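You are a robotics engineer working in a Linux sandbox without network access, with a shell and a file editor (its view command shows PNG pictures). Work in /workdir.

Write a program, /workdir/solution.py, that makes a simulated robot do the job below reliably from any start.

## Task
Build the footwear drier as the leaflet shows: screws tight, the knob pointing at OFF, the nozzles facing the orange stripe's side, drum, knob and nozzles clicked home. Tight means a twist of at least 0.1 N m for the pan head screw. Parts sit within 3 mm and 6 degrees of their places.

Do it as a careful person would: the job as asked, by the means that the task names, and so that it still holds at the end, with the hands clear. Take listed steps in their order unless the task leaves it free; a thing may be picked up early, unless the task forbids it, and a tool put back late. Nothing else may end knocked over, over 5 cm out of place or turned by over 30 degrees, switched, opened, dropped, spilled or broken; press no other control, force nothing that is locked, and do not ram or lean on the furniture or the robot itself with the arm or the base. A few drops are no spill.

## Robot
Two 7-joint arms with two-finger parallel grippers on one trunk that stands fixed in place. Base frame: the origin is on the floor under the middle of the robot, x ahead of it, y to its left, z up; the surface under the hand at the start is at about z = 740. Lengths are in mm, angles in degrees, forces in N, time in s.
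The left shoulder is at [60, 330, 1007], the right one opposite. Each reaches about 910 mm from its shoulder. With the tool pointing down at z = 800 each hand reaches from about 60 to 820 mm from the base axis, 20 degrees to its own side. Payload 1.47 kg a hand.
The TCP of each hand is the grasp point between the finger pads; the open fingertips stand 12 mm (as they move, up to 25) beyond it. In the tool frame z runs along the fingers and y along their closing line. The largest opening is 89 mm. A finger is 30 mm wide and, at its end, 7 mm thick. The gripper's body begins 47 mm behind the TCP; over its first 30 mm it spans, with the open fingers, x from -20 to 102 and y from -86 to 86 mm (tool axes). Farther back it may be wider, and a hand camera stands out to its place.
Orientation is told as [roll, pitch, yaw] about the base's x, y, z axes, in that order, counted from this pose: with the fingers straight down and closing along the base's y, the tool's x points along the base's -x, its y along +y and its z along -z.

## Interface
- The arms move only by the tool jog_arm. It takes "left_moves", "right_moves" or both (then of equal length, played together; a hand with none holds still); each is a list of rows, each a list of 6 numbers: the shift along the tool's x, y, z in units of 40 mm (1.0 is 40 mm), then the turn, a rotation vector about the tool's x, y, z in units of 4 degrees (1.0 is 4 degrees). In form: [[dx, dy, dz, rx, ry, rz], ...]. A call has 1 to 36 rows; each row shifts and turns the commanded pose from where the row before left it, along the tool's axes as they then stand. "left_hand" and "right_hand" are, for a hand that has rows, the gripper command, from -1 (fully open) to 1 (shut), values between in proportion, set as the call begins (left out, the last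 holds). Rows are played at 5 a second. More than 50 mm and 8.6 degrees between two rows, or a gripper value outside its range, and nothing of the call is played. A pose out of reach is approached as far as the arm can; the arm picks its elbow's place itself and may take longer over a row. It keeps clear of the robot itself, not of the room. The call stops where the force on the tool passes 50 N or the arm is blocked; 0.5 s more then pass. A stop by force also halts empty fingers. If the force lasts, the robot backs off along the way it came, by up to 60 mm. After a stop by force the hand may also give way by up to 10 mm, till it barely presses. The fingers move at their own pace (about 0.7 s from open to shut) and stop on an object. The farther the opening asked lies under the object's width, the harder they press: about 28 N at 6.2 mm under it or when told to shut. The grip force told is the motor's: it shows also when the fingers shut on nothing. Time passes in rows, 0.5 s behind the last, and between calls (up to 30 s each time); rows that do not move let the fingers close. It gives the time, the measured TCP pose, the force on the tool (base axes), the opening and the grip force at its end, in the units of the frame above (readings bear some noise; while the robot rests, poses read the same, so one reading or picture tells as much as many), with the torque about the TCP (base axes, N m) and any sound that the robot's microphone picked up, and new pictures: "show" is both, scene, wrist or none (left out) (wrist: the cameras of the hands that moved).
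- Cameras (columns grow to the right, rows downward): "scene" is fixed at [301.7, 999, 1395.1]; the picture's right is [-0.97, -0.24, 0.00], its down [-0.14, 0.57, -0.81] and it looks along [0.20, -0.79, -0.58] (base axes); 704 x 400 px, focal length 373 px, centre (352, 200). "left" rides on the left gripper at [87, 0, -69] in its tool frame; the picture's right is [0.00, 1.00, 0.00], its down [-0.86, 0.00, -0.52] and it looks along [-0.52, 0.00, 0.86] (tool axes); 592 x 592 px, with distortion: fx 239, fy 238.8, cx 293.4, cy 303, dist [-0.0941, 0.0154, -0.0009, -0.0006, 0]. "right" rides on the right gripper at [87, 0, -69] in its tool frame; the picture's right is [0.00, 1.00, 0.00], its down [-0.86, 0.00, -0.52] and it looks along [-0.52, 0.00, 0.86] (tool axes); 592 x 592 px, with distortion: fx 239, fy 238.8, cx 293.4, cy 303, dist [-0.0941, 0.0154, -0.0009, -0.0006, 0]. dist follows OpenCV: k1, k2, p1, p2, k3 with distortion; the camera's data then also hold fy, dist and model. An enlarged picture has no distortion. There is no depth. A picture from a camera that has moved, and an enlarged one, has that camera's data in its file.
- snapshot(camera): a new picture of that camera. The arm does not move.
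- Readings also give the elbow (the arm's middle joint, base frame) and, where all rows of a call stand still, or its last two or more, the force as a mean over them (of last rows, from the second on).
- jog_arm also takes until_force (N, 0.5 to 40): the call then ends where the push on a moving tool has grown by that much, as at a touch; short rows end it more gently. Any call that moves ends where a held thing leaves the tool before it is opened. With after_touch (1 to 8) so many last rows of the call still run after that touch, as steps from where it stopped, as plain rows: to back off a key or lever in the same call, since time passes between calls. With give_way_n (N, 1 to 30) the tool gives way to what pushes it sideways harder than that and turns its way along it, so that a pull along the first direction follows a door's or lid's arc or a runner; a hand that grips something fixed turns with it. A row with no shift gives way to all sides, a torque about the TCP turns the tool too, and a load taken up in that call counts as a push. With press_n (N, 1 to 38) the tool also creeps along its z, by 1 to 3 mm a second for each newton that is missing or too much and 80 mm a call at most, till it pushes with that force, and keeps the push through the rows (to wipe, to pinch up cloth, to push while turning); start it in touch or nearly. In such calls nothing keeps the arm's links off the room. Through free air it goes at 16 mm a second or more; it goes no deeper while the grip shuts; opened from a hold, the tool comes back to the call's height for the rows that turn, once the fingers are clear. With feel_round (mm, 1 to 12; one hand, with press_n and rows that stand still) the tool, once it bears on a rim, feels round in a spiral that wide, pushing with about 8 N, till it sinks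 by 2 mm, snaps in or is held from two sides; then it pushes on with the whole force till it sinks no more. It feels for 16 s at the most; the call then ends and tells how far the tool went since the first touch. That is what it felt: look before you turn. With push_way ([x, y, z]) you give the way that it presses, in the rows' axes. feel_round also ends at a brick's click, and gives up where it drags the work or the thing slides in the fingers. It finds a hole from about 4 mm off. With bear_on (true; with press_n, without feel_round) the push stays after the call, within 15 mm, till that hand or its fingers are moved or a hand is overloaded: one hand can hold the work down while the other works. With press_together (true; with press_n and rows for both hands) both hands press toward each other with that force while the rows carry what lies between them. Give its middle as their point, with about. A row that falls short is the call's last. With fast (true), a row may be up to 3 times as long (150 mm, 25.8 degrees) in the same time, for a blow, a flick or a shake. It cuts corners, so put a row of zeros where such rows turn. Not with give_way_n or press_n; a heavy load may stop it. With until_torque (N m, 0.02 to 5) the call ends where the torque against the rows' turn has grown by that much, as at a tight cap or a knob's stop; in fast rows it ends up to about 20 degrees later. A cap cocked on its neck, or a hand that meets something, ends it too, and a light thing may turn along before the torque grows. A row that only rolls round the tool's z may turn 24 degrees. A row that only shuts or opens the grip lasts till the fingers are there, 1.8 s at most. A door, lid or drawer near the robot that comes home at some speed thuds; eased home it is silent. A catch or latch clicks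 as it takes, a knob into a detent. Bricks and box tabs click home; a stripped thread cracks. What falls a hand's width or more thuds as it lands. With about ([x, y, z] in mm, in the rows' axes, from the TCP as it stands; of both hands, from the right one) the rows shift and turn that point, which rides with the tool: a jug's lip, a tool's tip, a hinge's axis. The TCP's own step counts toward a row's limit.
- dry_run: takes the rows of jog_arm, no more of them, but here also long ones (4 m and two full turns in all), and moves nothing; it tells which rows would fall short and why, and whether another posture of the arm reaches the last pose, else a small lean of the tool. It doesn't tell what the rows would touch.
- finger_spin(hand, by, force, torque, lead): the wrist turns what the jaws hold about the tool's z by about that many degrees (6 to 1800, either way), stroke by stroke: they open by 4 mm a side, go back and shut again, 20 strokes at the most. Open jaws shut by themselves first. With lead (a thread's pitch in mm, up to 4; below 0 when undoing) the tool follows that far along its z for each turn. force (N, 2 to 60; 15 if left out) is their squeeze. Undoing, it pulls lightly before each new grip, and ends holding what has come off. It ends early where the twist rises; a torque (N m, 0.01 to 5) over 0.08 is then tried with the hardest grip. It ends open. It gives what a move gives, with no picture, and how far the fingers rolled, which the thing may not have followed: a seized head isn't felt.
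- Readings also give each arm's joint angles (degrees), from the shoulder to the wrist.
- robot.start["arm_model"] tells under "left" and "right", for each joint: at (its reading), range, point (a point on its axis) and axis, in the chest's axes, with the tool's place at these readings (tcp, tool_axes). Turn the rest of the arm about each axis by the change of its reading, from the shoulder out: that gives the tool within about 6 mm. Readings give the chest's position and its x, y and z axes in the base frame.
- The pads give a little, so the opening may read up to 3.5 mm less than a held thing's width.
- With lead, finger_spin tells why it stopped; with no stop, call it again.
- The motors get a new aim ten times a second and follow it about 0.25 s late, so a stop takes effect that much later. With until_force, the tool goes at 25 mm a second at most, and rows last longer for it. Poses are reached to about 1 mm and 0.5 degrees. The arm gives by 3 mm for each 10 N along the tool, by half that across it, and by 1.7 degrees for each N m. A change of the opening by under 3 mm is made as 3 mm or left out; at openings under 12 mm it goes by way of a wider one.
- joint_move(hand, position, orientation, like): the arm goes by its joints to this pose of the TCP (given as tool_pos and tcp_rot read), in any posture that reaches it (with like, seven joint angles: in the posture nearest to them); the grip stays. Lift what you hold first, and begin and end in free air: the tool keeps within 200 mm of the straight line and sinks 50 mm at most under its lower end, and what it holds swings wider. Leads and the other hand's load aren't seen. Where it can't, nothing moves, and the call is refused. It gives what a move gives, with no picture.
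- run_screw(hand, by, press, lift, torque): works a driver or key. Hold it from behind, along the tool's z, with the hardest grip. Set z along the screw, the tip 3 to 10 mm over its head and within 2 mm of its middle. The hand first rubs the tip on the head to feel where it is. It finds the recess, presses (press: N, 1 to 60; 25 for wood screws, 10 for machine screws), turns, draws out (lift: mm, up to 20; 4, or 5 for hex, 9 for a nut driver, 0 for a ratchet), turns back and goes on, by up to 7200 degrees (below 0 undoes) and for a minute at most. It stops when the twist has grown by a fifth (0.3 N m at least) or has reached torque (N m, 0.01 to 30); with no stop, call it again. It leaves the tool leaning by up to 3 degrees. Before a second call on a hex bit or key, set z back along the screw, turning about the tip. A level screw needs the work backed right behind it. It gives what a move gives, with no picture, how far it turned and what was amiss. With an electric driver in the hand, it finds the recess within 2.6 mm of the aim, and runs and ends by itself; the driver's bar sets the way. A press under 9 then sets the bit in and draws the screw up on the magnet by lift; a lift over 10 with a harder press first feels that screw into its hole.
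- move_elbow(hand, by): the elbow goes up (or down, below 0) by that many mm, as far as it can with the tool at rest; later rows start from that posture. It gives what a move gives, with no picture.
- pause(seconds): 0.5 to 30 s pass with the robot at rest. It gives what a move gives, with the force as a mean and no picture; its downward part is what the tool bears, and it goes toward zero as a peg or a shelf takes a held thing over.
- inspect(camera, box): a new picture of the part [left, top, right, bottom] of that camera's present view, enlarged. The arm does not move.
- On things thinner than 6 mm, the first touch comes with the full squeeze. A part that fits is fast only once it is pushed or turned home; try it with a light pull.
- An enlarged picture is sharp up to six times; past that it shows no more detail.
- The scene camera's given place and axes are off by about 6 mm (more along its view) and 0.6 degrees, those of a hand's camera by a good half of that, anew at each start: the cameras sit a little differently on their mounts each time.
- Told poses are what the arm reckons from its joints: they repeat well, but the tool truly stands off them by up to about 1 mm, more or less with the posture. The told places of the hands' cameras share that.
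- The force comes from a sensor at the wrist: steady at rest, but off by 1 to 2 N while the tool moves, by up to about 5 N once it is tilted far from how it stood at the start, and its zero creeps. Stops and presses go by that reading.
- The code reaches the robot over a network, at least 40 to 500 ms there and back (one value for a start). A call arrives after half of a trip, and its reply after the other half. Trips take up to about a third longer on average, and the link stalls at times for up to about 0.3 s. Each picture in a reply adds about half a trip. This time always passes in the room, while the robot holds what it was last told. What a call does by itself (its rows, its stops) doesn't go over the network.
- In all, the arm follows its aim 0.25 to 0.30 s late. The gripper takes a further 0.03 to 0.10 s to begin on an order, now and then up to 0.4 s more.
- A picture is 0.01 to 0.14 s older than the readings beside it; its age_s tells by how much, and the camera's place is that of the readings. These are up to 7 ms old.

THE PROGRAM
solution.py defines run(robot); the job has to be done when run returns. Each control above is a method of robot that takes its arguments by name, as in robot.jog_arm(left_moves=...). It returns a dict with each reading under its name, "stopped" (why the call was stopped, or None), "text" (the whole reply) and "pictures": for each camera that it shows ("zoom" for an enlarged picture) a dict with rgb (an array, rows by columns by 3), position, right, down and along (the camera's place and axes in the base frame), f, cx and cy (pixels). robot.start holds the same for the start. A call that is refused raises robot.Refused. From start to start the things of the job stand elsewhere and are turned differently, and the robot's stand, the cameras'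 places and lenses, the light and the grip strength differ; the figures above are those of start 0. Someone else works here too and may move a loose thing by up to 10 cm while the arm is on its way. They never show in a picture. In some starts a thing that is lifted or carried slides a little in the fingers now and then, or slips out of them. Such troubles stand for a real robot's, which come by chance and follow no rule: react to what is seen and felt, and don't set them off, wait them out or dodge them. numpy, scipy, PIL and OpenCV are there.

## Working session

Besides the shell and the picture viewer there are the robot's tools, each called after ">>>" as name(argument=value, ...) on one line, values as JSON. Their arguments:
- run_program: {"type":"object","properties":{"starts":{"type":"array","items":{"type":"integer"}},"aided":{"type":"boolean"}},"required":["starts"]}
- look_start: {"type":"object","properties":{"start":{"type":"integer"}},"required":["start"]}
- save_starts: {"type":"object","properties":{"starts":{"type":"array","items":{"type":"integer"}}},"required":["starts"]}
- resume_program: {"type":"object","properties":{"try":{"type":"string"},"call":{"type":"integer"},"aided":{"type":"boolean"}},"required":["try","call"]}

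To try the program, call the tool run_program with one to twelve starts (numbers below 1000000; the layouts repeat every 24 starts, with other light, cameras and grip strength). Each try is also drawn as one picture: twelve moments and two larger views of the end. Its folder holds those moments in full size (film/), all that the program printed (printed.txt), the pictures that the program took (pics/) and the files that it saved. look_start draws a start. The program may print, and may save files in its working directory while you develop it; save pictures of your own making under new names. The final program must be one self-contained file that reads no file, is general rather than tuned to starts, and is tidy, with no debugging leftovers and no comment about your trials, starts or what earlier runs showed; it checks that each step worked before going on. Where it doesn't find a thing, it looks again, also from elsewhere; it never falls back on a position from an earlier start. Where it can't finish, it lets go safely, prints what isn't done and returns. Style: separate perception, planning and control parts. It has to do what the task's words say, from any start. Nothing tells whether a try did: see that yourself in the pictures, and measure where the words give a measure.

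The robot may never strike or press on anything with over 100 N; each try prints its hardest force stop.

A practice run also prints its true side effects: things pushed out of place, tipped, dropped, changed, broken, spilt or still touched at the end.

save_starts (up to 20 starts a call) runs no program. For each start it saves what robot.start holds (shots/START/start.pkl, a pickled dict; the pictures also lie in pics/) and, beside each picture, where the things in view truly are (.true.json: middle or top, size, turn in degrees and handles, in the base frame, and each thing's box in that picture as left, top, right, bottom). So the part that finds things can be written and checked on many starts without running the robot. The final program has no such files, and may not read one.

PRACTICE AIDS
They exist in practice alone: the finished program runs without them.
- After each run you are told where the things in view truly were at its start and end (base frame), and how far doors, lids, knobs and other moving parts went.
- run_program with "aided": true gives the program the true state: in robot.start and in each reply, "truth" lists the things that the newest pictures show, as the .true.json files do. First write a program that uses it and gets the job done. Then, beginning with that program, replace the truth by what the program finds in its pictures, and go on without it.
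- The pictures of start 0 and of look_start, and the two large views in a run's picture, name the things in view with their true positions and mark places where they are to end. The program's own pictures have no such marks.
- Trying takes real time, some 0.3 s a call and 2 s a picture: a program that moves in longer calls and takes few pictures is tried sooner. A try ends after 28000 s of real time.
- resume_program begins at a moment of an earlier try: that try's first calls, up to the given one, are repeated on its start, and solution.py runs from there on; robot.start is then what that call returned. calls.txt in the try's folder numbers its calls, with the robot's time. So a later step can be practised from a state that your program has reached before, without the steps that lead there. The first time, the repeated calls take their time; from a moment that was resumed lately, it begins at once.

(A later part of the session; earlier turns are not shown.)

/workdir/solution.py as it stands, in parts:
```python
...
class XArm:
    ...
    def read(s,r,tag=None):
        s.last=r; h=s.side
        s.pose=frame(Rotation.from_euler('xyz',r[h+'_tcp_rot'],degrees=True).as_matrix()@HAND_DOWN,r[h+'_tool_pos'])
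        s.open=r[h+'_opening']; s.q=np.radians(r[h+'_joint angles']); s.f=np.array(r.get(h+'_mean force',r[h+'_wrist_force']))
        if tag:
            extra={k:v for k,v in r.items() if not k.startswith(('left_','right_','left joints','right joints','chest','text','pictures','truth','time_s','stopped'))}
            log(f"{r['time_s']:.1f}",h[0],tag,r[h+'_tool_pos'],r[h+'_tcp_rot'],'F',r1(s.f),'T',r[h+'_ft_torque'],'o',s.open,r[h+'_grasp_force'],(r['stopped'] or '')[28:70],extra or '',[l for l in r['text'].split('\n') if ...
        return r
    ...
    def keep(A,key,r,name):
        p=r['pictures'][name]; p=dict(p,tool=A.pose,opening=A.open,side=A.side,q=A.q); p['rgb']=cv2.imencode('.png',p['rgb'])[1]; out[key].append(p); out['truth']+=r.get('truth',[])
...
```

```bash
cd /workdir; cat dev/src/35_search.py dev/load.py /tmp/det.py
```

```text
# Each colour's hues, as the logarithms of red to green and of blue to green, counted from the table's own.
HUES = {"table": [(0, 0), (-0.06, 0.05)], "grey": [(0.09, -0.06), (0.15, -0.15)],
        "blue": [(-0.2, 0.2), (-0.35, 0.33)], "purple": [(0.22, 0.22), (0.38, 0.42)],
        "red": [(0.5, -0.12), (0.9, -0.15)], "green": [(-0.08, -0.26), (-0.3, -0.42)],
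        "yellow": [(0.19, -0.6), (0.27, -1.0), (0.33, -1.6)], "wood": [(0.33, -0.42), (0.42, -0.55)],
        "orange": [(0.58, -0.72), (0.66, -0.95), (0.9, -1.4)]}
COLOURS = [*HUES, "dark", "pale", "shade"]


def is_one_of(labels, colours):
    return np.array([colour in colours for colour in COLOURS])[labels]


def hues_of(view):
    """For each pixel its hue and the logarithm of its brightness."""
    logs = np.log(cv2.GaussianBlur(view.rgb.astype(np.float32), (0, 0), 0.7) + 8)
    return logs[..., ::2] - logs[..., 1:2], logs.mean(2)


def table_hue(views):
    """The commonest hue on the middle of the table."""
    points = box(np.arange(450, 780, 8), np.arange(-300, 700, 8), (TABLE,))
    hues = np.vstack([view.sample(hues_of(view)[0], points[view.sees(points)]) for view in views])
    centre = np.median(hues, axis=0)
    return np.median(hues[norm(hues - centre, axis=1) < 0.06], axis=0)


def label_colours(view, table):
    """Gives each pixel a colour. Greys are graded by their brightness against the table's."""
    hues, light = hues_of(view)
    owners = np.array([index for index, group in enumerate(HUES.values()) for _ in group], np.uint8)
    known = np.vstack(list(HUES.values())) + table
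    labels = owners[(hues @ (2 * known.T) - (known ** 2).sum(1)).argmax(2)]
    bare = is_one_of(labels, ["table"])
    light = light - (np.percentile(light[bare], 60) if bare.mean() > 0.05 else np.log(150))
    level = np.clip(100 * light + 170, 0, 255).astype(np.uint8)
    speck = bare & (cv2.absdiff(level, cv2.medianBlur(level, 2 * int(view.focal[0] / 32) + 1)) > 11)
    labels[speck] = COLOURS.index("grey")
    grey, bare = is_one_of(labels, ["grey"]), bare & ~speck
    labels[grey & (light > 0.1)] = COLOURS.index("pale")
    labels[bare & (light < -0.35)] = COLOURS.index("shade")
    labels[(grey & (light < -0.4)) | (bare & (light < -0.9))] = COLOURS.index("dark")
    view.labels = labels


def silhouette(body, view):
    mask = np.zeros(view.labels.shape, np.uint8)
    for solid in body.shape.solids:
        points = carry(body.pose, solid.frame_points)
        points = points[view.depth(points) > 0.3 * norm(points - view.eye, axis=1)]
        if len(points) > 2:
            cv2.fillConvexPoly(mask, cv2.convexHull(np.rint(view.project(points)).astype(np.int32)), 1)
    return mask


def explained(view, things):
    """The pixels that the hand or the known things account for."""
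    rim = np.ones((5, 5), np.uint8)
    mask = np.zeros(view.labels.shape, bool)
    for screen in view.screens:
        mask |= cv2.dilate(silhouette(screen, view), rim) > 0
    for thing in things:
        shown = silhouette(thing, view)
        outer = cv2.dilate(shown, rim) > 0
        mask |= outer & is_one_of(view.labels, thing.kind.colours)
        mask |= outer & (cv2.erode(shown, rim) == 0) & is_one_of(view.labels, ("grey", "dark", "pale", "wood"))
        mask |= (cv2.dilate(shown, rim, iterations=4) > 0) & is_one_of(view.labels, ["shade"])
    return mask


class Search:
    """Looks for one kind of thing among the known ones, by how well its skin falls on pixels of its colours."""

    def __init__(self, kind, views, known):
        self.kind, self.views, self.known = kind, views, known
        free = [~explained(view, known) for view in views]
        self.skin = self._worth(kind.colours, free)
        self.marks = kind.marks and self._worth(kind.marks[1].split(), free)

    def _worth(self, colours, free):
        """For each view, what each pixel says for the thing (real part), and that it was seen (imaginary part)."""
        maps = [np.where(is_one_of(view.labels, colours), 1.0, np.where(is_one_of(view.labels, ["table"]), -1, -0.3))
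                for view in self.views]
        return [cv2.GaussianBlur((worth * mask).astype(np.float32), (0, 0), 0.8) + 1j * (0.4 + 0.6 * mask.astype("f"))
                for worth, mask in zip(maps, free)]

    def _mean(self, maps, points):
        total = np.zeros(len(points), complex)
        for view, worth in zip(self.views, maps):
            near = np.flatnonzero(view.frames(points[:, :8].mean(1), -60))
            total[near] += view.sample(worth, points[near]).mean(1)
        return total.real / (total.imag + 0.2)

    def score(self, poses, detail):
        """From -1 (bare table) to 1 for each pose, judged by so many points. Its colours must end round about."""
        skin = self.kind.shape.skin[:detail]
        score = self._mean(self.skin, carry_all(poses, skin))
        if self.marks:
            score = 0.6 * score + 0.4 * self._mean(self.marks, carry_all(poses, self.kind.marks[0]))
        if self.kind is EASEL:
            return score
        spokes = skin[::3] - self.kind.heart
        around = self._mean(self.skin, carry_all(poses, self.kind.heart + 1.4 * spokes + 8 * unit(spokes)))
        return score - np.maximum(around - 0.2, 0)

    def _likely(self, hearts, most):
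        worth = self._mean(self.skin, hearts[:, None])
        best = np.argsort(-worth)[:most]
        return hearts[best[worth[best] > 0.15]]

    def _resting(self, spots):
        """Poses at rest on the table, or on a deck of a known thing, at the spots that show its colours."""
        floors = [spots]
        for thing in self.known:
            for deck in thing.kind.decks:
                raised = spots + (thing.pose[2, 3] + deck - TABLE) * Z
                floors.append(raised[thing.depth_of(raised - 3 * Z) > -3])
                floors[0] = floors[0][thing.depth_of(floors[0] + 3 * Z) < 2.5]
        floors, rests = np.vstack(floors), self.kind.rests
        heights = np.round(carry_all(rests, self.kind.heart[None])[:, 0, 2])
        return np.vstack([shifted(rests[heights == height], self._likely(floors + height * Z, 30000 // len(rests)) - height * Z)
                          for height in np.unique(heights)])

    def _tumbled(self, spots, step):
        """Poses in any orientation, at the places in space that show its colours."""
        hearts = np.vstack([spots + height * Z for height in np.arange(step, 130, step)])
        turns = np.tile(np.eye(4), (2400 // max(len(self.kind.spins), 5), 1, 1))
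        turns[:, :3, :3] = Rotation.random(len(turns), 0).as_matrix()
        return shifted(turns @ shift(*-self.kind.heart), self._likely(hearts, 60))

    def _climb(self, poses, step, tumbled):
        """Moves each pose uphill in ever smaller steps."""
        ways = np.eye(6) if tumbled else np.eye(6)[[0, 1, 5]]
        for size in (0.7, 0.7, 0.5, 0.5, 0.35, 0.35, 0.25, 0.15):
            twists = np.vstack([np.zeros(6), ways, -ways]) * size * (step, step, step, 10, 10, 10)
            hearts = carry_all(poses, self.kind.heart[None])[:, 0]
            trials = np.array([pose_of(twist) for twist in twists]) @ moved(poses, -hearts)[:, None]
            trials = moved(trials, hearts[:, None])
            scores = self.score(trials.reshape(-1, 4, 4), 200).reshape(len(poses), -1)
            poses = trials[np.arange(len(poses)), scores.argmax(1)]
        return poses, scores.max(1)

    def _distinct(self, poses, scores, most):
        """The best poses that differ from each other in place or in turn."""
        kept = []
        for _ in range(most):
            if len(poses):
                kept.append(poses[scores.argmax()])
                hearts = carry_all(np.r_[kept[-1:], poses], self.kind.heart[None])[:, 0]
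                alike = np.einsum("sij,nij->ns", (kept[-1] @ self.kind.spins)[:, :3, :3], poses[:, :3, :3]).max(1)
                apart = norm((hearts[1:] - hearts[0]) / (0.4 * self.kind.shape.radius, 0.4 * self.kind.shape.radius, 6), axis=1)
                other = (apart > 1) | (alike < 2.85)
                poses, scores = poses[other], scores[other]
        return np.array(kept)

    def _fits_in(self, pose):
        skin = carry(pose, self.kind.shape.skin[:200])
        return skin[:, 2].min() > TABLE - 4 and all(
            np.mean(thing.depth_of(skin) > 2) < 0.1 for thing in self.known)

    def best(self, region, tumbled=False):
        """The likeliest pose within the region (a test of points on the table) and its merit, from 0 to 1."""
        step = max(2.5, self.kind.shape.radius / 6)
        spots = box(np.arange(250, 1250, step), np.arange(-700, 1150, step), (TABLE,))
        spots = spots[region(spots)]
        poses = self._tumbled(spots, step) if tumbled else self._resting(spots)
        if not len(poses):
            return None, 0.0
        poses, scores = self._climb(self._distinct(poses, self.score(poses, 50), 16), step, tumbled)
        keep = (scores > scores.max() - 0.15) & [self._fits_in(pose) for pose in poses]
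        slip = max(1.5, step / 4)
        spin = np.degrees(slip / self.kind.shape.radius)
        leeway = (slip, slip, slip, spin, spin, spin) if tumbled else (slip, slip, 0.5, 0.01, 0.01, spin)
        results = [(None, 0.0)]
        for pose in self._distinct(poses[keep], scores[keep], 5):
            pose, support = fit(Body(self.kind.shape, pose), self.views, leeway, self.known)
            upturned = 0.04 * (pose[2, 2] < -0.9)
            results.append((pose, 0.35 * self.score(pose[None], 200)[0] + 0.65 * support - upturned))
        return max(results, key=lambda result: result[1])


def table_outline(views):
    """The corners of the table top."""
    xs, ys = np.arange(150, 1400, 6), np.arange(-800, 1300, 6)
    points = box(xs, ys, (TABLE,))
    bare = sum(view.sample(is_one_of(view.labels, ["table", "shade"]), points) for view in views) > 0
    bare = cv2.morphologyEx(bare.reshape(len(xs), -1).astype(np.uint8), cv2.MORPH_OPEN, np.ones((9, 9), np.uint8))
    _, parts, sizes, _ = cv2.connectedComponentsWithStats(bare)
    large = 1 + np.flatnonzero(sizes[1:, 4] > 0.1 * sizes[1:, 4].max())
    return cv2.boxPoints(cv2.minAreaRect(points[np.isin(parts.ravel(), large), :2].astype(np.float32)))
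import os
os.environ['OPENBLAS_NUM_THREADS']='1'
import glob,pickle,sys,time
def source(upto='99'):
    return [f for f in sorted(glob.glob('/workdir/dev/src/*.py')) if os.path.basename(f)[:2]<=upto]
def load(g,upto='99'):
    for f in source(upto): exec(compile(open(f).read(),f,'exec'),g)
def survey(n):
    import cv2
    d=pickle.load(open(f'/workdir/data/survey{n}.pkl','rb'))
    for v in d['views']+d['fingers']: v['rgb']=cv2.imdecode(v['rgb'],1)
    T={}
    for t in d['truth']: T[(t['name'],round(t['centre'][0]/8),round(t['centre'][1]/8))]=t
    d['truth']=list(T.values())
    return d
def r1(x,n=1):
    import numpy as np
    return np.round(np.asarray(x,float),n).tolist()
def overlay(view,bodies,colour=(255,0,0),scale=1,img=None,others=()):
    import cv2,numpy as np
    if img is None: img=cv2.resize(view.rgb,None,fx=scale,fy=scale,interpolation=cv2.INTER_CUBIC)
    for b in bodies:
        e=np.linalg.inv(b.pose)@np.r_[view.eye,1]
        p,_=b.shape.outline(e[:3]); w=p@b.pose[:3,:3].T+b.pose[:3,3]
        w=w[view.sees(w,[b,*others])]
        for u,v in (view.project(w)+.5)*scale-.5: cv2.circle(img,(int(round(u*4)),int(round(v*4))),3,colour,-1,cv2.LINE_AA,2)
    return img
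def save(ims,cols,name='/tmp/v.png'):
    import numpy as np
    from PIL import Image
    ims=list(ims)
    while len(ims)%cols: ims.append(np.zeros_like(ims[0]))
    Image.fromarray(np.vstack([np.hstack(ims[i:i+cols]) for i in range(0,len(ims),cols)])).save(name)
import sys; sys.path.insert(0,'/workdir/dev')
from load import *
t=time.time(); load(globals(),'35'); print('load',time.time()-t)
M=pickle.load(open('/workdir/data/mounts.pkl','rb'))
N={'drier case':CASE,'socket plate':PLATE,'blower motor':MOTOR,'blower drum':DRUM,'heater block':HEATER,'air filter':FILTER,'clockwork timer':TIMER,'scent pod':POD,'timer knob':KNOB,'long pipe':LONG_PIPE,'short pipe':SHORT_PIPE,'pan head screw':SCREW,'air nozzle':NOZZLE}
for n in map(int,sys.argv[1:]):
    d=survey(n); t0=time.time()
    vs=[View(p,p['tool']@M[n],[Body(hand_shape(89),p['tool'])]) for p in d['views'][:6]]
    hue=table_hue(vs)
    for v in vs: label_colours(v,hue)
    corners=table_outline(vs); print(n,'table',r1(corners.min(0),0),r1(corners.max(0),0))
    pl=ConvexHull(corners).equations
    region=lambda p:(p[:,:2]@pl[:,:2].T+pl[:,2]).max(1)<-15
    known=[]; ms=[]
    for kind in INVENTORY:
        t=time.time(); S=Search(kind,vs,known); pose,m=S.best(region)
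        if m<.65 and kind.pinches:
            p2,m2=S.best(region,True)
            if m2>m+.08: print('     tumbled',round(m,2)); pose,m=p2,m2
        if pose is None: print('  ',kind.name,'none'); continue
        th=Thing(kind,pose); known.append(th)
        c=[x for x in d['truth'] if N[x['name']] is kind]; e=''
        if c:
            x=min(c,key=lambda x:norm(x['centre']-th.centre)); e=r1(th.centre-x['centre'],0),round(wrap(heading(pose[:3,0])-x['yaw']))
        ms.append(m)
        if m<.6 or (e and (norm(e[0])>4 or (kind in (CASE,PLATE,KNOB) and abs(e[1])>15))) and (kind is not NOZZLE) or (kind not in (NOZZLE,SCREW) and pose[2,2]<.99 and abs(pose[2,2])<.99+(kind not in(LONG_PIPE,SHORT_PIPE))): print('  ',kind.name,r1(th.centre,0),r1(pose[:3,2]),round(m,2),round(S.score(pose[None],200)[0],2),e,'%.1fs'%(time.time()-t))
    print('  merits',' '.join('%d'%(100*m) for m in ms),'%.0fs'%(time.time()-t0)); pickle.dump(dict(table=corners,things=[(t.kind.name,t.pose) for t in known]),open(f'/workdir/data/world{n}.pkl','wb'))
pal=np.array([(100,150,200),(128,128,128),(0,0,255),(160,0,200),(255,0,0),(0,200,0),(255,255,0),(200,160,100),(255,120,0),(0,0,0),(255,255,255),(50,75,100)],np.uint8)
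save([overlay(v,known,scale=1.2)[:480] for v in vs[2:6]],2)
```

```bash
cd /workdir; cat dev/exp.py; cat dev/src/50_kinematics.py; cat solution.py | tail -80
```

```text
import pickle,time
def log(*a):
    with open('log.txt','a') as f: print(*a,file=f)
def r1(x,n=1): return np.round(np.asarray(x,float),n).tolist()
def down(x,y,z,yaw=180): return shift(x,y,z)@turn(Z,yaw)@frame(HAND_DOWN)
NOM=pose_of(np.array([87.05,0,-69.6,-24.456,-24.409,87.632]))
class XArm:
    def __init__(s,robot,side):
        s.r,s.side=robot,side; s.trust=0; s.read(robot.start)
        s.chain=Chain(robot.start,side) if 'arm_model' in robot.start else Chain(pickle.load(open('/workdir/shots/0/start.pkl','rb')),side)
        s.mount=np.load('/workdir/dev/mount%s.npy'%side[0].upper()); s.n=0; s.cam=None
    def read(s,r,tag=None):
        s.last=r; h=s.side
        s.pose=frame(Rotation.from_euler('xyz',r[h+'_tcp_rot'],degrees=True).as_matrix()@HAND_DOWN,r[h+'_tool_pos'])
        s.open=r[h+'_opening']; s.q=np.radians(r[h+'_joint angles']); s.f=np.array(r.get(h+'_mean force',r[h+'_wrist_force']))
        if tag:
            extra={k:v for k,v in r.items() if not k.startswith(('left_','right_','left joints','right joints','chest','text','pictures','truth','time_s','stopped'))}
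            log(f"{r['time_s']:.1f}",h[0],tag,r[h+'_tool_pos'],r[h+'_tcp_rot'],'F',r1(s.f),'T',r[h+'_ft_torque'],'o',s.open,r[h+'_grasp_force'],(r['stopped'] or '')[28:70],extra or '',[l for l in r['text'].split('\n') if ':' not in l[:55] and l[:7]!='stopped'] or '')
        return r
    def jm(s,T,tag='jm'):
        q,ok=s.chain.solve([T]); rpy=Rotation.from_matrix(T[:3,:3]@HAND_DOWN).as_euler('xyz',degrees=True)
        if not ok[0]: log('ik bad',np.degrees(q).round())
        s.trust=2; s.cmd=T
        return s.read(s.r.joint_move(hand=s.side,position=r1(T[:3,3],2),orientation=r1(rpy,2),like=r1(np.degrees(q[0]))),tag)
    def go(s,*Ts,opening=None,rest=0,step=45,tag='go',**kw):
        rows=[];at=s.cmd if s.trust else s.pose
        for T in Ts:
            d,a=gap(at,T); n=int(max(1,np.ceil(d/step),np.ceil(a/8))); prev=at
            for i in range(1,n+1):
                nx=between(at,T,i/n); t=twist_of(inv(prev)@nx); rows.append(r1(t/[40,40,40,4,4,4],5)); prev=nx
            at=T
        rows+=[[0.]*6]*rest
        while rows:
            a={s.side+'_moves':rows[:36]}; rows=rows[36:]
            if opening is not None: a[s.side+'_hand']=float(np.clip(1-opening/44.4,-1,1))
            s.read(s.r.jog_arm(**a,**kw),tag if tag!='go' else None)
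            if s.last['stopped'] and tag=='go': s.read(s.last,'go!')
            if s.last['stopped']: break
        s.trust=0 if s.last['stopped'] or 'press_n' in kw else min(s.trust+bool(Ts),5)
        s.cmd=between(at,s.pose,1/(s.trust+1)) if Ts or not s.trust else at
        return s.last
    def grip(s,opening): return s.go(opening=opening,rest=1 if opening==0 else 3,tag='grip%g'%opening)
    def pause(s,t=.5): return s.read(s.r.pause(seconds=t),'pause')
    def snap(s,name=None):
        s.read(s.r.pause(seconds=.5))
        p=s.r.snapshot(camera=s.side)['pictures'][s.side]
        if name: pickle.dump(dict(p,tool=s.pose,opening=s.open),open(name+'.pkl','wb'))
        s.cam=View(p,s.mount,s.screens()); s.cam.pose=s.pose@NOM@s.mount; return s.cam
    def screens(s):
        sh=hand_shape(s.open); sh.solids.pop(-2); return [Body(sh,s.pose)]
    def zoom(s,points=None,name=None,box=None):
        if box is None:
            px=s.cam.project(points); lo,hi=px.min(0)-12,px.max(0)+12; c=(lo+hi)/2; w=min(295,max((hi-lo).max()/2,50)); c=np.clip(c,w,591-w); box=[*(c-w),*(c+w)]
        p=s.r.inspect(camera=s.side,box=[int(b) for b in box])['pictures']['zoom']
        if name: pickle.dump(dict(p,tool=s.pose,opening=s.open),open(name+'.pkl','wb'))
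        v=View(p,s.mount,s.cam.screens); v.pose=s.cam.pose; return v
    def locate(s,shape,pose,name,others=(),leeway=(3,3,.7,.01,.01,3)):
        vs=[s.snap(name+'_f'),s.zoom(carry(pose,shape.corners),name+'_z')]
        q,sup=fit(Body(shape,pose),vs,leeway,others); log('  locate',name,r1(twist_of(q)),round(sup,2)); assert sup>.3; return q
    def pick(s,shape,pose,G,width,name,fitit=True,others=(),clear=7,lift=110):
        """G: tool pose in part frame"""
        T=pose@G
        s.go(shift(z=max(0,1000-s.pose[2,3]))@s.pose); s.jm(shift(z=1000-T[2,3])@T)
        s.go(shift(z=70)@T,opening=min(89,width+2*clear),rest=3)
        tn={TIMER:'clockwork timer',PLATE:'socket plate',POD:'scent pod',KNOB:'timer knob',SHORT_PIPE:'short pipe',LONG_PIPE:'long pipe'}.get(shape)
        c=[t['centre'] for t in s.r.snapshot(camera=s.side)['truth'] if t['name']==tn] if tn else []
        if c:
            d=min((np.array(x[:2])-pose[:2,3] for x in c),key=norm)
            if 5<norm(d)<110: log('moved',d); pose=shift(*d)@pose; T=pose@G; s.go(shift(z=100)@s.pose,shift(z=170)@T,shift(z=70)@T,rest=3)
        if fitit: pose=s.locate(shape,pose,name,others); T=pose@G
        s.go(shift(z=20)@T); s.go(T,until_force=8,rest=2,tag='desc'); s.grip(0)
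        s.held=inv(s.pose)@pose; s.shape=shape
        s.go(shift(z=lift)@s.pose,rest=3,tag='lift')
    def over(s,goal,up):
        T=shift(z=up)@goal@inv(s.held)
        h=max(1000,T[2,3]+40)
        s.go(shift(z=max(0,h-s.pose[2,3]))@s.pose); s.jm(shift(z=h-T[2,3])@T); s.go(T,rest=3,tag='over')
    def aim(s,base,rel,up,name,others=()):
        """base: Body, rel: goal in base frame. returns goal"""
        load=Body(s.shape,s.pose@s.held)
        vs=[s.snap(name+'_f'),s.zoom(np.vstack([carry(load.pose,s.shape.corners),carry(base.pose@rel,s.shape.corners)]),name+'_z')]
        q,sup=fit(load,vs,[1,.3,1,.01,.01,.01],axes=s.pose[:3,:3],reach=3)
        log('  held',name,r1(twist_of(inv(s.pose)@q@inv(s.held)),2),round(sup,2)); s.held=inv(s.pose)@q
        p,sup=fit(base,vs,[2,2,.7,.02,.02,1],[Body(s.shape,q),*others],reach=3)
        log('  base',name,r1(twist_of(p),2),round(sup,2)); base.pose=p
        goal=p@rel; T=shift(z=up)@goal@inv(s.held)
        s.go(T,rest=1)
        s.err(goal); return goal
    def press(s,f,rows=10,**kw):
        return s.go(rest=rows,press_n=f,push_way=r1(-s.pose[2,:3],4),tag='press%g'%f,**kw)
    def err(s,goal): log('  off goal',r1(twist_of(inv(goal)@s.pose@s.held),2))
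def top(tipz,width,yaw=0,at=(0,0)):
    return shift(*at,tipz+fingertip(width))@turn(Z,yaw)@frame(HAND_DOWN)
def toward(pose,G,period=180,want=180):
    """variant of the grip whose yaw lies nearest to want"""
    c=[turn(Z,0)@G@turn(Z,a) for a in np.arange(0,360,period)]
    return min(c,key=lambda g:abs(wrap(heading(-(pose@g)[:3,0])-want)))
def at(x,y,yaw,z=740): return shift(x,y,z)@turn(Z,yaw)
def tool(z,y,tipat,width,dx=0,depth=0):
    """tool pose whose pad point (x=dx, depth behind the tip) lies at tipat"""
    z=unit(z); y=unit(y-z*(y@z)); x=np.cross(y,z)
    return frame(np.c_[x,y,z],np.asarray(tipat)-x*dx-z*(fingertip(width)-depth))
def lay(shape,R,x,y,z=740):
    p=carry(R,shape.corners); c=carry(R,shape.centre); return shift(x-c[0],y-c[1],z-p[:,2].min())@R
def search(L,shape,R,x,y,name,n=12,lee=(3,3,.5,.01,.01,15),others=()):
    p0=lay(shape,R,x,y); vs=[L.snap(name+'_f'),L.zoom(carry(p0,shape.centre)+np.array([(a,b,c) for a in(-1,1) for b in(-1,1) for c in (-1,1)])*shape.radius,name+'_z')]
    res=[fit(Body(shape,lay(shape,turn(Z,a)@R,x,y)),vs[1:],lee,others) for a in np.arange(0,360,360/n)]
    q,s=max(res,key=lambda r:r[1]); q,s=fit(Body(shape,q),vs,lee,others,reach=2); log('  search',name,r1(twist_of(q)),r1(q[:3,2],3),round(s,2),sorted(round(r[1],2) for r in res)[-4:]); return q
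# ======================================================================================================
# PLANNING
# ======================================================================================================

HAND_DOWN = np.diag([-1.0, 1.0, -1.0])          # the tool's axes where roll, pitch and yaw read zero


class Chain:
    """The joints of one arm. Angles are in radians here."""

    EASY = np.radians([0, 0, 0, 100, 0, 70, 0])         # a posture with the elbow up
    PULL = np.array([0, 0, 0.6, 0, 0.05, 0, 0])         # how strongly each joint is drawn to it
    MARGINS = np.radians([[15, 12, 15, 30, 15, 12, 22], [-15, -12, -15, -10, -15, -12, -22]])

    def __init__(self, start, side):
        model = start["arm_model"][side]
        chest = frame(np.transpose(start["chest axes"]), start["chest position"])
        self.at = np.radians(model["at"])
        self.low, self.high = np.radians(model["range"]).T + self.MARGINS
        self.points = carry(chest, np.array(model["point"], float))
        self.axes = unit(model["axis"]) @ chest[:3, :3].T
        self.tool = chest @ frame(np.transpose(model["tool_axes"]), model["tcp"])
        self.shoulder = self.points[0]

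    def forward(self, joints):
        """For rows of joint angles: the tool's poses, and the points and axes of the joints."""
        axes, origin = np.tile(np.eye(3), (len(joints), 1, 1)), np.zeros((len(joints), 3))
        points, directions = [], []
        for point, axis, angle in zip(self.points, self.axes, (joints - self.at).T):
            points.append(axes @ point + origin)
            directions.append(axes @ axis)
            cross = np.cross(np.eye(3), axis)
            axes = axes @ (np.eye(3) + np.sin(angle)[:, None, None] * cross
                           + (1 - np.cos(angle))[:, None, None] * (cross @ cross))
            origin = points[-1] - axes @ point
        poses = np.tile(np.eye(4), (len(joints), 1, 1))
        poses[:, :3, :3], poses[:, :3, 3] = axes, origin
        return poses @ self.tool, np.stack(points, 1), np.stack(directions, 1)

    def _first_guess(self, poses):
        joints = np.tile(self.EASY, (len(poses), 1))
        wrist = poses[:, :3, 3] - 280 * poses[:, :3, 2] - self.shoulder
        joints[:, 0] = np.arctan2(wrist[:, 1], wrist[:, 0]) * np.sign(self.axes[0, 2])
        tools, _, directions = self.forward(joints)
        tilt = np.cross(tools[:, :3, 2], poses[:, :3, 2])
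        tilt = unit(tilt) * np.arccos(np.clip((tools[:, :3, 2] * poses[:, :3, 2]).sum(1), -1, 1))[:, None]
        wanted = Rotation.from_rotvec(-tilt).apply(poses[:, :3, 0])
        joints[:, 6] = np.arctan2((np.cross(tools[:, :3, 0], wanted) * directions[:, 6]).sum(1),
                                  (tools[:, :3, 0] * wanted).sum(1))
        return joints

    def solve(self, poses, joints=None, rounds=22):
        """Joint angles for each pose, and whether they reach it within the joints' ranges."""
        poses = np.asarray(poses)
        joints = self._first_guess(poses) if joints is None else np.tile(joints, (len(poses), 1))
        for count in range(rounds):
            tools, points, axes = self.forward(joints)
            spin = np.cross(tools[:, :3, :3], poses[:, :3, :3], axis=1).sum(2) / 2
            error = np.c_[(poses[:, :3, 3] - tools[:, :3, 3]) / 300, spin]
            slopes = np.concatenate([np.cross(axes, tools[:, None, :3, 3] - points) / 300, axes], 2)
            drift = self.PULL * (self.EASY - joints) * (count < rounds - 4)
            square = slopes.transpose(0, 2, 1) @ slopes + 2e-3 * np.eye(6)
            step = (slopes @ np.linalg.solve(square, (error - (drift[:, None] @ slopes)[:, 0])[..., None]))[..., 0] + drift
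            joints = joints + step / np.maximum(1, np.abs(step).max(1) / 0.4)[:, None]
        aligned = (tools[:, :3, :3] * poses[:, :3, :3]).sum((1, 2)) > 2.9
        return joints, aligned & (np.abs(error).max(1) < 3e-3) & ((joints > self.low) & (joints < self.high)).all(1)


        sh=hand_shape(s.open); sh.solids.pop(-2); return [Body(sh,s.pose)]
    def zoom(s,points=None,name=None,box=None):
        if box is None:
            px=s.cam.project(points); lo,hi=px.min(0)-12,px.max(0)+12; c=(lo+hi)/2; w=min(295,max((hi-lo).max()/2,50)); c=np.clip(c,w,591-w); box=[*(c-w),*(c+w)]
        p=s.r.inspect(camera=s.side,box=[int(b) for b in box])['pictures']['zoom']
        if name: pickle.dump(dict(p,tool=s.pose,opening=s.open),open(name+'.pkl','wb'))
        v=View(p,s.mount,s.cam.screens); v.pose=s.cam.pose; return v
    def locate(s,shape,pose,name,others=(),leeway=(3,3,.7,.01,.01,3)):
        vs=[s.snap(name+'_f'),s.zoom(carry(pose,shape.corners),name+'_z')]
        q,sup=fit(Body(shape,pose),vs,leeway,others); log('  locate',name,r1(twist_of(q)),round(sup,2)); assert sup>.3; return q
    def pick(s,shape,pose,G,width,name,fitit=True,others=(),clear=7,lift=110):
        """G: tool pose in part frame"""
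        T=pose@G
        s.go(shift(z=max(0,1000-s.pose[2,3]))@s.pose); s.jm(shift(z=1000-T[2,3])@T)
        s.go(shift(z=70)@T,opening=min(89,width+2*clear),rest=3)
        tn={TIMER:'clockwork timer',PLATE:'socket plate',POD:'scent pod',KNOB:'timer knob',SHORT_PIPE:'short pipe',LONG_PIPE:'long pipe'}.get(shape)
        c=[t['centre'] for t in s.r.snapshot(camera=s.side)['truth'] if t['name']==tn] if tn else []
        if c:
            d=min((np.array(x[:2])-pose[:2,3] for x in c),key=norm)
            if 5<norm(d)<110: log('moved',d); pose=shift(*d)@pose; T=pose@G; s.go(shift(z=100)@s.pose,shift(z=170)@T,shift(z=70)@T,rest=3)
        if fitit: pose=s.locate(shape,pose,name,others); T=pose@G
        s.go(shift(z=20)@T); s.go(T,until_force=8,rest=2,tag='desc'); s.grip(0)
        s.held=inv(s.pose)@pose; s.shape=shape
        s.go(shift(z=lift)@s.pose,rest=3,tag='lift')
    def over(s,goal,up):
        T=shift(z=up)@goal@inv(s.held)
        h=max(1000,T[2,3]+40)
        s.go(shift(z=max(0,h-s.pose[2,3]))@s.pose); s.jm(shift(z=h-T[2,3])@T); s.go(T,rest=3,tag='over')
    def aim(s,base,rel,up,name,others=()):
        """base: Body, rel: goal in base frame. returns goal"""
        load=Body(s.shape,s.pose@s.held)
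        vs=[s.snap(name+'_f'),s.zoom(np.vstack([carry(load.pose,s.shape.corners),carry(base.pose@rel,s.shape.corners)]),name+'_z')]
        q,sup=fit(load,vs,[1,.3,1,.01,.01,.01],axes=s.pose[:3,:3],reach=3)
        log('  held',name,r1(twist_of(inv(s.pose)@q@inv(s.held)),2),round(sup,2)); s.held=inv(s.pose)@q
        p,sup=fit(base,vs,[2,2,.7,.02,.02,1],[Body(s.shape,q),*others],reach=3)
        log('  base',name,r1(twist_of(p),2),round(sup,2)); base.pose=p
        goal=p@rel; T=shift(z=up)@goal@inv(s.held)
        s.go(T,rest=1)
        s.err(goal); return goal
    def press(s,f,rows=10,**kw):
        return s.go(rest=rows,press_n=f,push_way=r1(-s.pose[2,:3],4),tag='press%g'%f,**kw)
    def err(s,goal): log('  off goal',r1(twist_of(inv(goal)@s.pose@s.held),2))
def top(tipz,width,yaw=0,at=(0,0)):
    return shift(*at,tipz+fingertip(width))@turn(Z,yaw)@frame(HAND_DOWN)
def toward(pose,G,period=180,want=180):
    """variant of the grip whose yaw lies nearest to want"""
    c=[turn(Z,0)@G@turn(Z,a) for a in np.arange(0,360,period)]
    return min(c,key=lambda g:abs(wrap(heading(-(pose@g)[:3,0])-want)))
def at(x,y,yaw,z=740): return shift(x,y,z)@turn(Z,yaw)
def tool(z,y,tipat,width,dx=0,depth=0):
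    """tool pose whose pad point (x=dx, depth behind the tip) lies at tipat"""
    z=unit(z); y=unit(y-z*(y@z)); x=np.cross(y,z)
    return frame(np.c_[x,y,z],np.asarray(tipat)-x*dx-z*(fingertip(width)-depth))
def lay(shape,R,x,y,z=740):
    p=carry(R,shape.corners); c=carry(R,shape.centre); return shift(x-c[0],y-c[1],z-p[:,2].min())@R
def search(L,shape,R,x,y,name,n=12,lee=(3,3,.5,.01,.01,15),others=()):
    p0=lay(shape,R,x,y); vs=[L.snap(name+'_f'),L.zoom(carry(p0,shape.centre)+np.array([(a,b,c) for a in(-1,1) for b in(-1,1) for c in (-1,1)])*shape.radius,name+'_z')]
    res=[fit(Body(shape,lay(shape,turn(Z,a)@R,x,y)),vs[1:],lee,others) for a in np.arange(0,360,360/n)]
    q,s=max(res,key=lambda r:r[1]); q,s=fit(Body(shape,q),vs,lee,others,reach=2); log('  search',name,r1(twist_of(q)),r1(q[:3,2],3),round(s,2),sorted(round(r[1],2) for r in res)[-4:]); return q
import pickle
def down(x,y,z,yaw=180,lean=0): return shift(x,y,z)@turn(Z,yaw)@turn(Y,lean)@frame(HAND_DOWN)
def run(robot):
    L=XArm(robot,'left'); R=XArm(robot,'right'); out={'start':{k:v for k,v in robot.start.items() if k!='pictures'},'views':[],'fingers':[],'truth':[]}
    out['start']['pictures']={k:{a:b for a,b in p.items() if a!='rgb'} for k,p in robot.start['pictures'].items()}
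    def keep(A,key,r,name):
        p=r['pictures'][name]; p=dict(p,tool=A.pose,opening=A.open,side=A.side,q=A.q); p['rgb']=cv2.imencode('.png',p['rgb'])[1]; out[key].append(p); out['truth']+=r.get('truth',[])
    def goto(A,x,y,z,lean=0):
        T=down(x,y,z,180,lean); p=A.pose; yaw=heading(-p[:3,0])%360
        if abs(wrap(yaw))<20:
            s=-np.sign(A.q[6]); A.go(shift(z=1100-p[2,3])@p,down(*(p[:2,3]+T[:2,3])/2,1100,90*s),T)
        else: A.go(T)
        A.go(rest=1); A.read(robot.pause(seconds=.5),'at')
    goto(R,300,-420,1100); goto(L,330,480,1100)
    for A,spots,home in ((L,((380,700),(620,580),(400,420),(660,300),(400,130),(620,60)),(330,480)),(R,((400,-60),(640,-130),(640,-350),(400,-330)),(300,-420))):
        for i,(x,y) in enumerate(spots):
            goto(A,x,y,1060,28); keep(A,'views',robot.snapshot(camera=A.side),A.side)
            if i==2:
                for box in ([60,290,290,520],[300,290,530,520]): keep(A,'fingers',robot.inspect(camera=A.side,box=box),'zoom')
        goto(A,*home,1100)
    pickle.dump(out,open('survey.pkl','wb'))
```

View /workdir/start0/pics/000_scene.png

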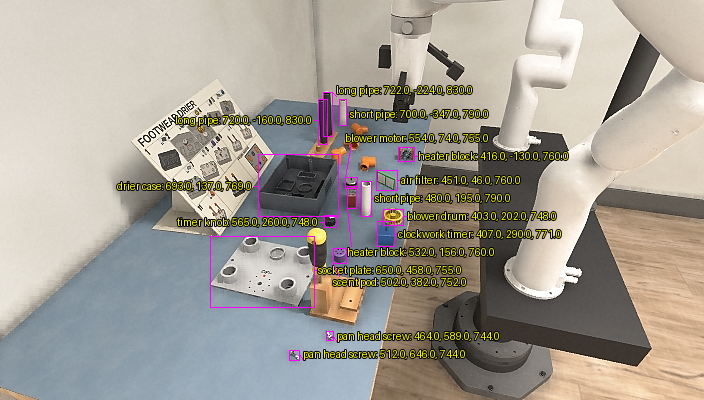

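```bash
cd /workdir; sed -i "s/s=-np.sign(A.q\[6\]);/s=-np.sign(A.q[6])*(1 if A.side=='left' else -1);/" solution.py; python - <<'E'
s=open('/workdir/solution.py').read()
s=s.replace("""            if i==2:
                for box in ([60,290,290,520],[300,290,530,520]): keep(A,'fingers',robot.inspect(camera=A.side,box=box),'zoom')
""","")
s=s.replace("    pickle.dump(out,open('survey.pkl','wb'))","    out['scene']=robot.snapshot(camera='scene')['pictures']['scene']\n    pickle.dump(out,open('survey.pkl','wb'))")
open('/workdir/solution.py','w').write(s)
E
tail -22 solution.py; cp solution.py dev/old/survey_solution.py; cat /tmp/cal.py; cat runs/024_start0/log.txt | cut -c1-200
```

```text
    res=[fit(Body(shape,lay(shape,turn(Z,a)@R,x,y)),vs[1:],lee,others) for a in np.arange(0,360,360/n)]
    q,s=max(res,key=lambda r:r[1]); q,s=fit(Body(shape,q),vs,lee,others,reach=2); log('  search',name,r1(twist_of(q)),r1(q[:3,2],3),round(s,2),sorted(round(r[1],2) for r in res)[-4:]); return q
import pickle
def down(x,y,z,yaw=180,lean=0): return shift(x,y,z)@turn(Z,yaw)@turn(Y,lean)@frame(HAND_DOWN)
def run(robot):
    L=XArm(robot,'left'); R=XArm(robot,'right'); out={'start':{k:v for k,v in robot.start.items() if k!='pictures'},'views':[],'fingers':[],'truth':[]}
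    out['start']['pictures']={k:{a:b for a,b in p.items() if a!='rgb'} for k,p in robot.start['pictures'].items()}
    def keep(A,key,r,name):
        p=r['pictures'][name]; p=dict(p,tool=A.pose,opening=A.open,side=A.side,q=A.q); p['rgb']=cv2.imencode('.png',p['rgb'])[1]; out[key].append(p); out['truth']+=r.get('truth',[])
    def goto(A,x,y,z,lean=0):
        T=down(x,y,z,180,lean); p=A.pose; yaw=heading(-p[:3,0])%360
        if abs(wrap(yaw))<20:
            s=-np.sign(A.q[6])*(1 if A.side=='left' else -1); A.go(shift(z=1100-p[2,3])@p,down(*(p[:2,3]+T[:2,3])/2,1100,90*s),T)
        else: A.go(T)
        A.go(rest=1); A.read(robot.pause(seconds=.5),'at')
    goto(R,300,-420,1100); goto(L,330,480,1100)
    for A,spots,home in ((L,((380,700),(620,580),(400,420),(660,300),(400,130),(620,60)),(330,480)),(R,((400,-60),(640,-130),(640,-350),(400,-330)),(300,-420))):
        for i,(x,y) in enumerate(spots):
            goto(A,x,y,1060,28); keep(A,'views',robot.snapshot(camera=A.side),A.side)
        goto(A,*home,1100)
    out['scene']=robot.snapshot(camera='scene')['pictures']['scene']
    pickle.dump(out,open('survey.pkl','wb'))
import sys; sys.path.insert(0,'/workdir/dev')
from load import *
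load(globals(),'30')
def told(p):
    l,_,r=np.linalg.svd(np.c_[p['right'],p['down'],p['along']]); return frame(l@r,p['position'])
res={}; errs=[]
for n in range(24):
    d=survey(n); out=[]
    pics=d['fingers'][:2]
    nom=inv(pics[0]['tool'])@told(pics[0]); o=pics[0]['opening']
    full=d['views'][:6]
    F=finger_outline(o)
    vs=[View(p,nom) for p in pics]
    P,s=fit(Body(F,np.eye(4)),[View(p,nom) for p in full],[4,4,4,.01,.01,.01],blur=.15)
    P1,s1=fit(Body(F,P),vs,[1,1,1,.01,.01,.01],blur=.15)
    mount0=inv(P1)@nom
    bodies=[]
    for name,shape in (('socket plate',PLATE),('drier case',CASE)):
        t=[t for t in d['truth'] if t['name']==name][0]; bodies.append(Body(shape,shift(*t['centre'][:2],740)@turn(Z,t['yaw'])))
    vs=[View(p,p['tool']@mount0,[Body(hand_shape(89),p['tool'])]) for p in full]
    tilt=fit_tilt(bodies,vs,inv(mount0)[:3,3]); mount=mount0@tilt
    for b in bodies:
        q,s2=fit(b,vs,[3,3,3,.01,.01,1]); out+=[r1(q[:3,3]-b.pose[:3,3])]; errs.append(q[:3,3]-b.pose[:3,3])
    res[n]=mount
    if n<8 or s1<.7 or norm(P1[:3,3]-P[:3,3])>.5: print(n,r1(P[:3,3]),round(s,2),r1(P1[:3,3]-P[:3,3]),round(s1,2),r1(twist_of(tilt)[3:],2),*out)
print(np.mean(errs,0),np.std(errs,0))
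pickle.dump(res,open('/workdir/data/mounts.pkl','wb'))
5.9 r at [365.1, -296.4, 1099.4] [0.0, -0.2, 91.7] F [-0.6, 0.0, -0.4] T [-0.02, -0.07, 0.0] o 88.8 0.2   
13.6 l at [330.3, 480.3, 1100.1] [0.1, 0.0, 179.9] F [-0.2, -0.4, -0.0] T [0.06, -0.03, 0.0] o 88.8 0.0   
17.6 l at [379.2, 700.0, 1061.0] [0.0, 27.8, -179.8] F [-0.6, -0.5, -0.1] T [0.06, -0.07, 0.04] o 88.8 0.1   
21.9 l at [620.1, 579.8, 1060.5] [-0.1, 28.2, 180.0] F [-1.0, -0.4, -0.3] T [0.05, -0.14, 0.04] o 88.8 0.1   
27.9 l at [399.7, 421.0, 1059.1] [-0.1, 28.2, 180.0] F [-0.6, -0.3, -0.5] T [0.04, -0.11, 0.03] o 88.8 0.1   
32.7 l at [659.6, 300.3, 1059.7] [-0.1, 28.2, 180.0] F [-0.4, -0.6, -0.5] T [0.07, -0.07, 0.05] o 88.8 0.0   
38.7 l at [399.3, 130.1, 1059.6] [-0.1, 28.2, 180.0] F [-0.6, -0.6, -0.3] T [0.04, -0.07, 0.04] o 88.8 0.1   
43.2 l at [620.0, 60.1, 1059.8] [-0.1, 28.0, -180.0] F [-1.0, -0.3, -0.3] T [0.0, -0.13, 0.01] o 88.8 0.1   
48.8 l at [329.4, 479.0, 1100.8] [0.0, 0.2, 179.9] F [-0.0, -0.0, -0.1] T [0.03, -0.01, 0.0] o 88.8 0.0   
51.8 r at [365.1, -296.3, 1099.4] [0.0, -0.2, 91.7] F [0.1, 0.2, -0.1] T [-0.02, 0.0, 0.0] o 88.8 0.1   
55.0 r at [365.1, -296.3, 1099.4] [0.0, -0.2, 91.7] F [0.1, 0.2, -0.1] T [-0.02, 0.0, 0.0] o 88.8 0.1   
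58.1 r at [362.7, -299.0, 1098.4] [0.0, -0.2, 92.2] F [-0.1, 0.0, -0.2] T [-0.01, -0.03, 0.0] o 88.8 0.1   
62.6 r at [309.5, -133.8, 1163.6] [-3.5, 5.2, 109.5] F [-0.3, 0.0, -0.1] T [0.02, -0.04, 0.0] o 88.8 0.1   
66.6 r at [163.8, -137.7, 1202.4] [-5.3, -18.9, 123.1] F [-0.6, -0.3, 0.2] T [0.03, -0.07, -0.06] o 88.8 0.1   
```

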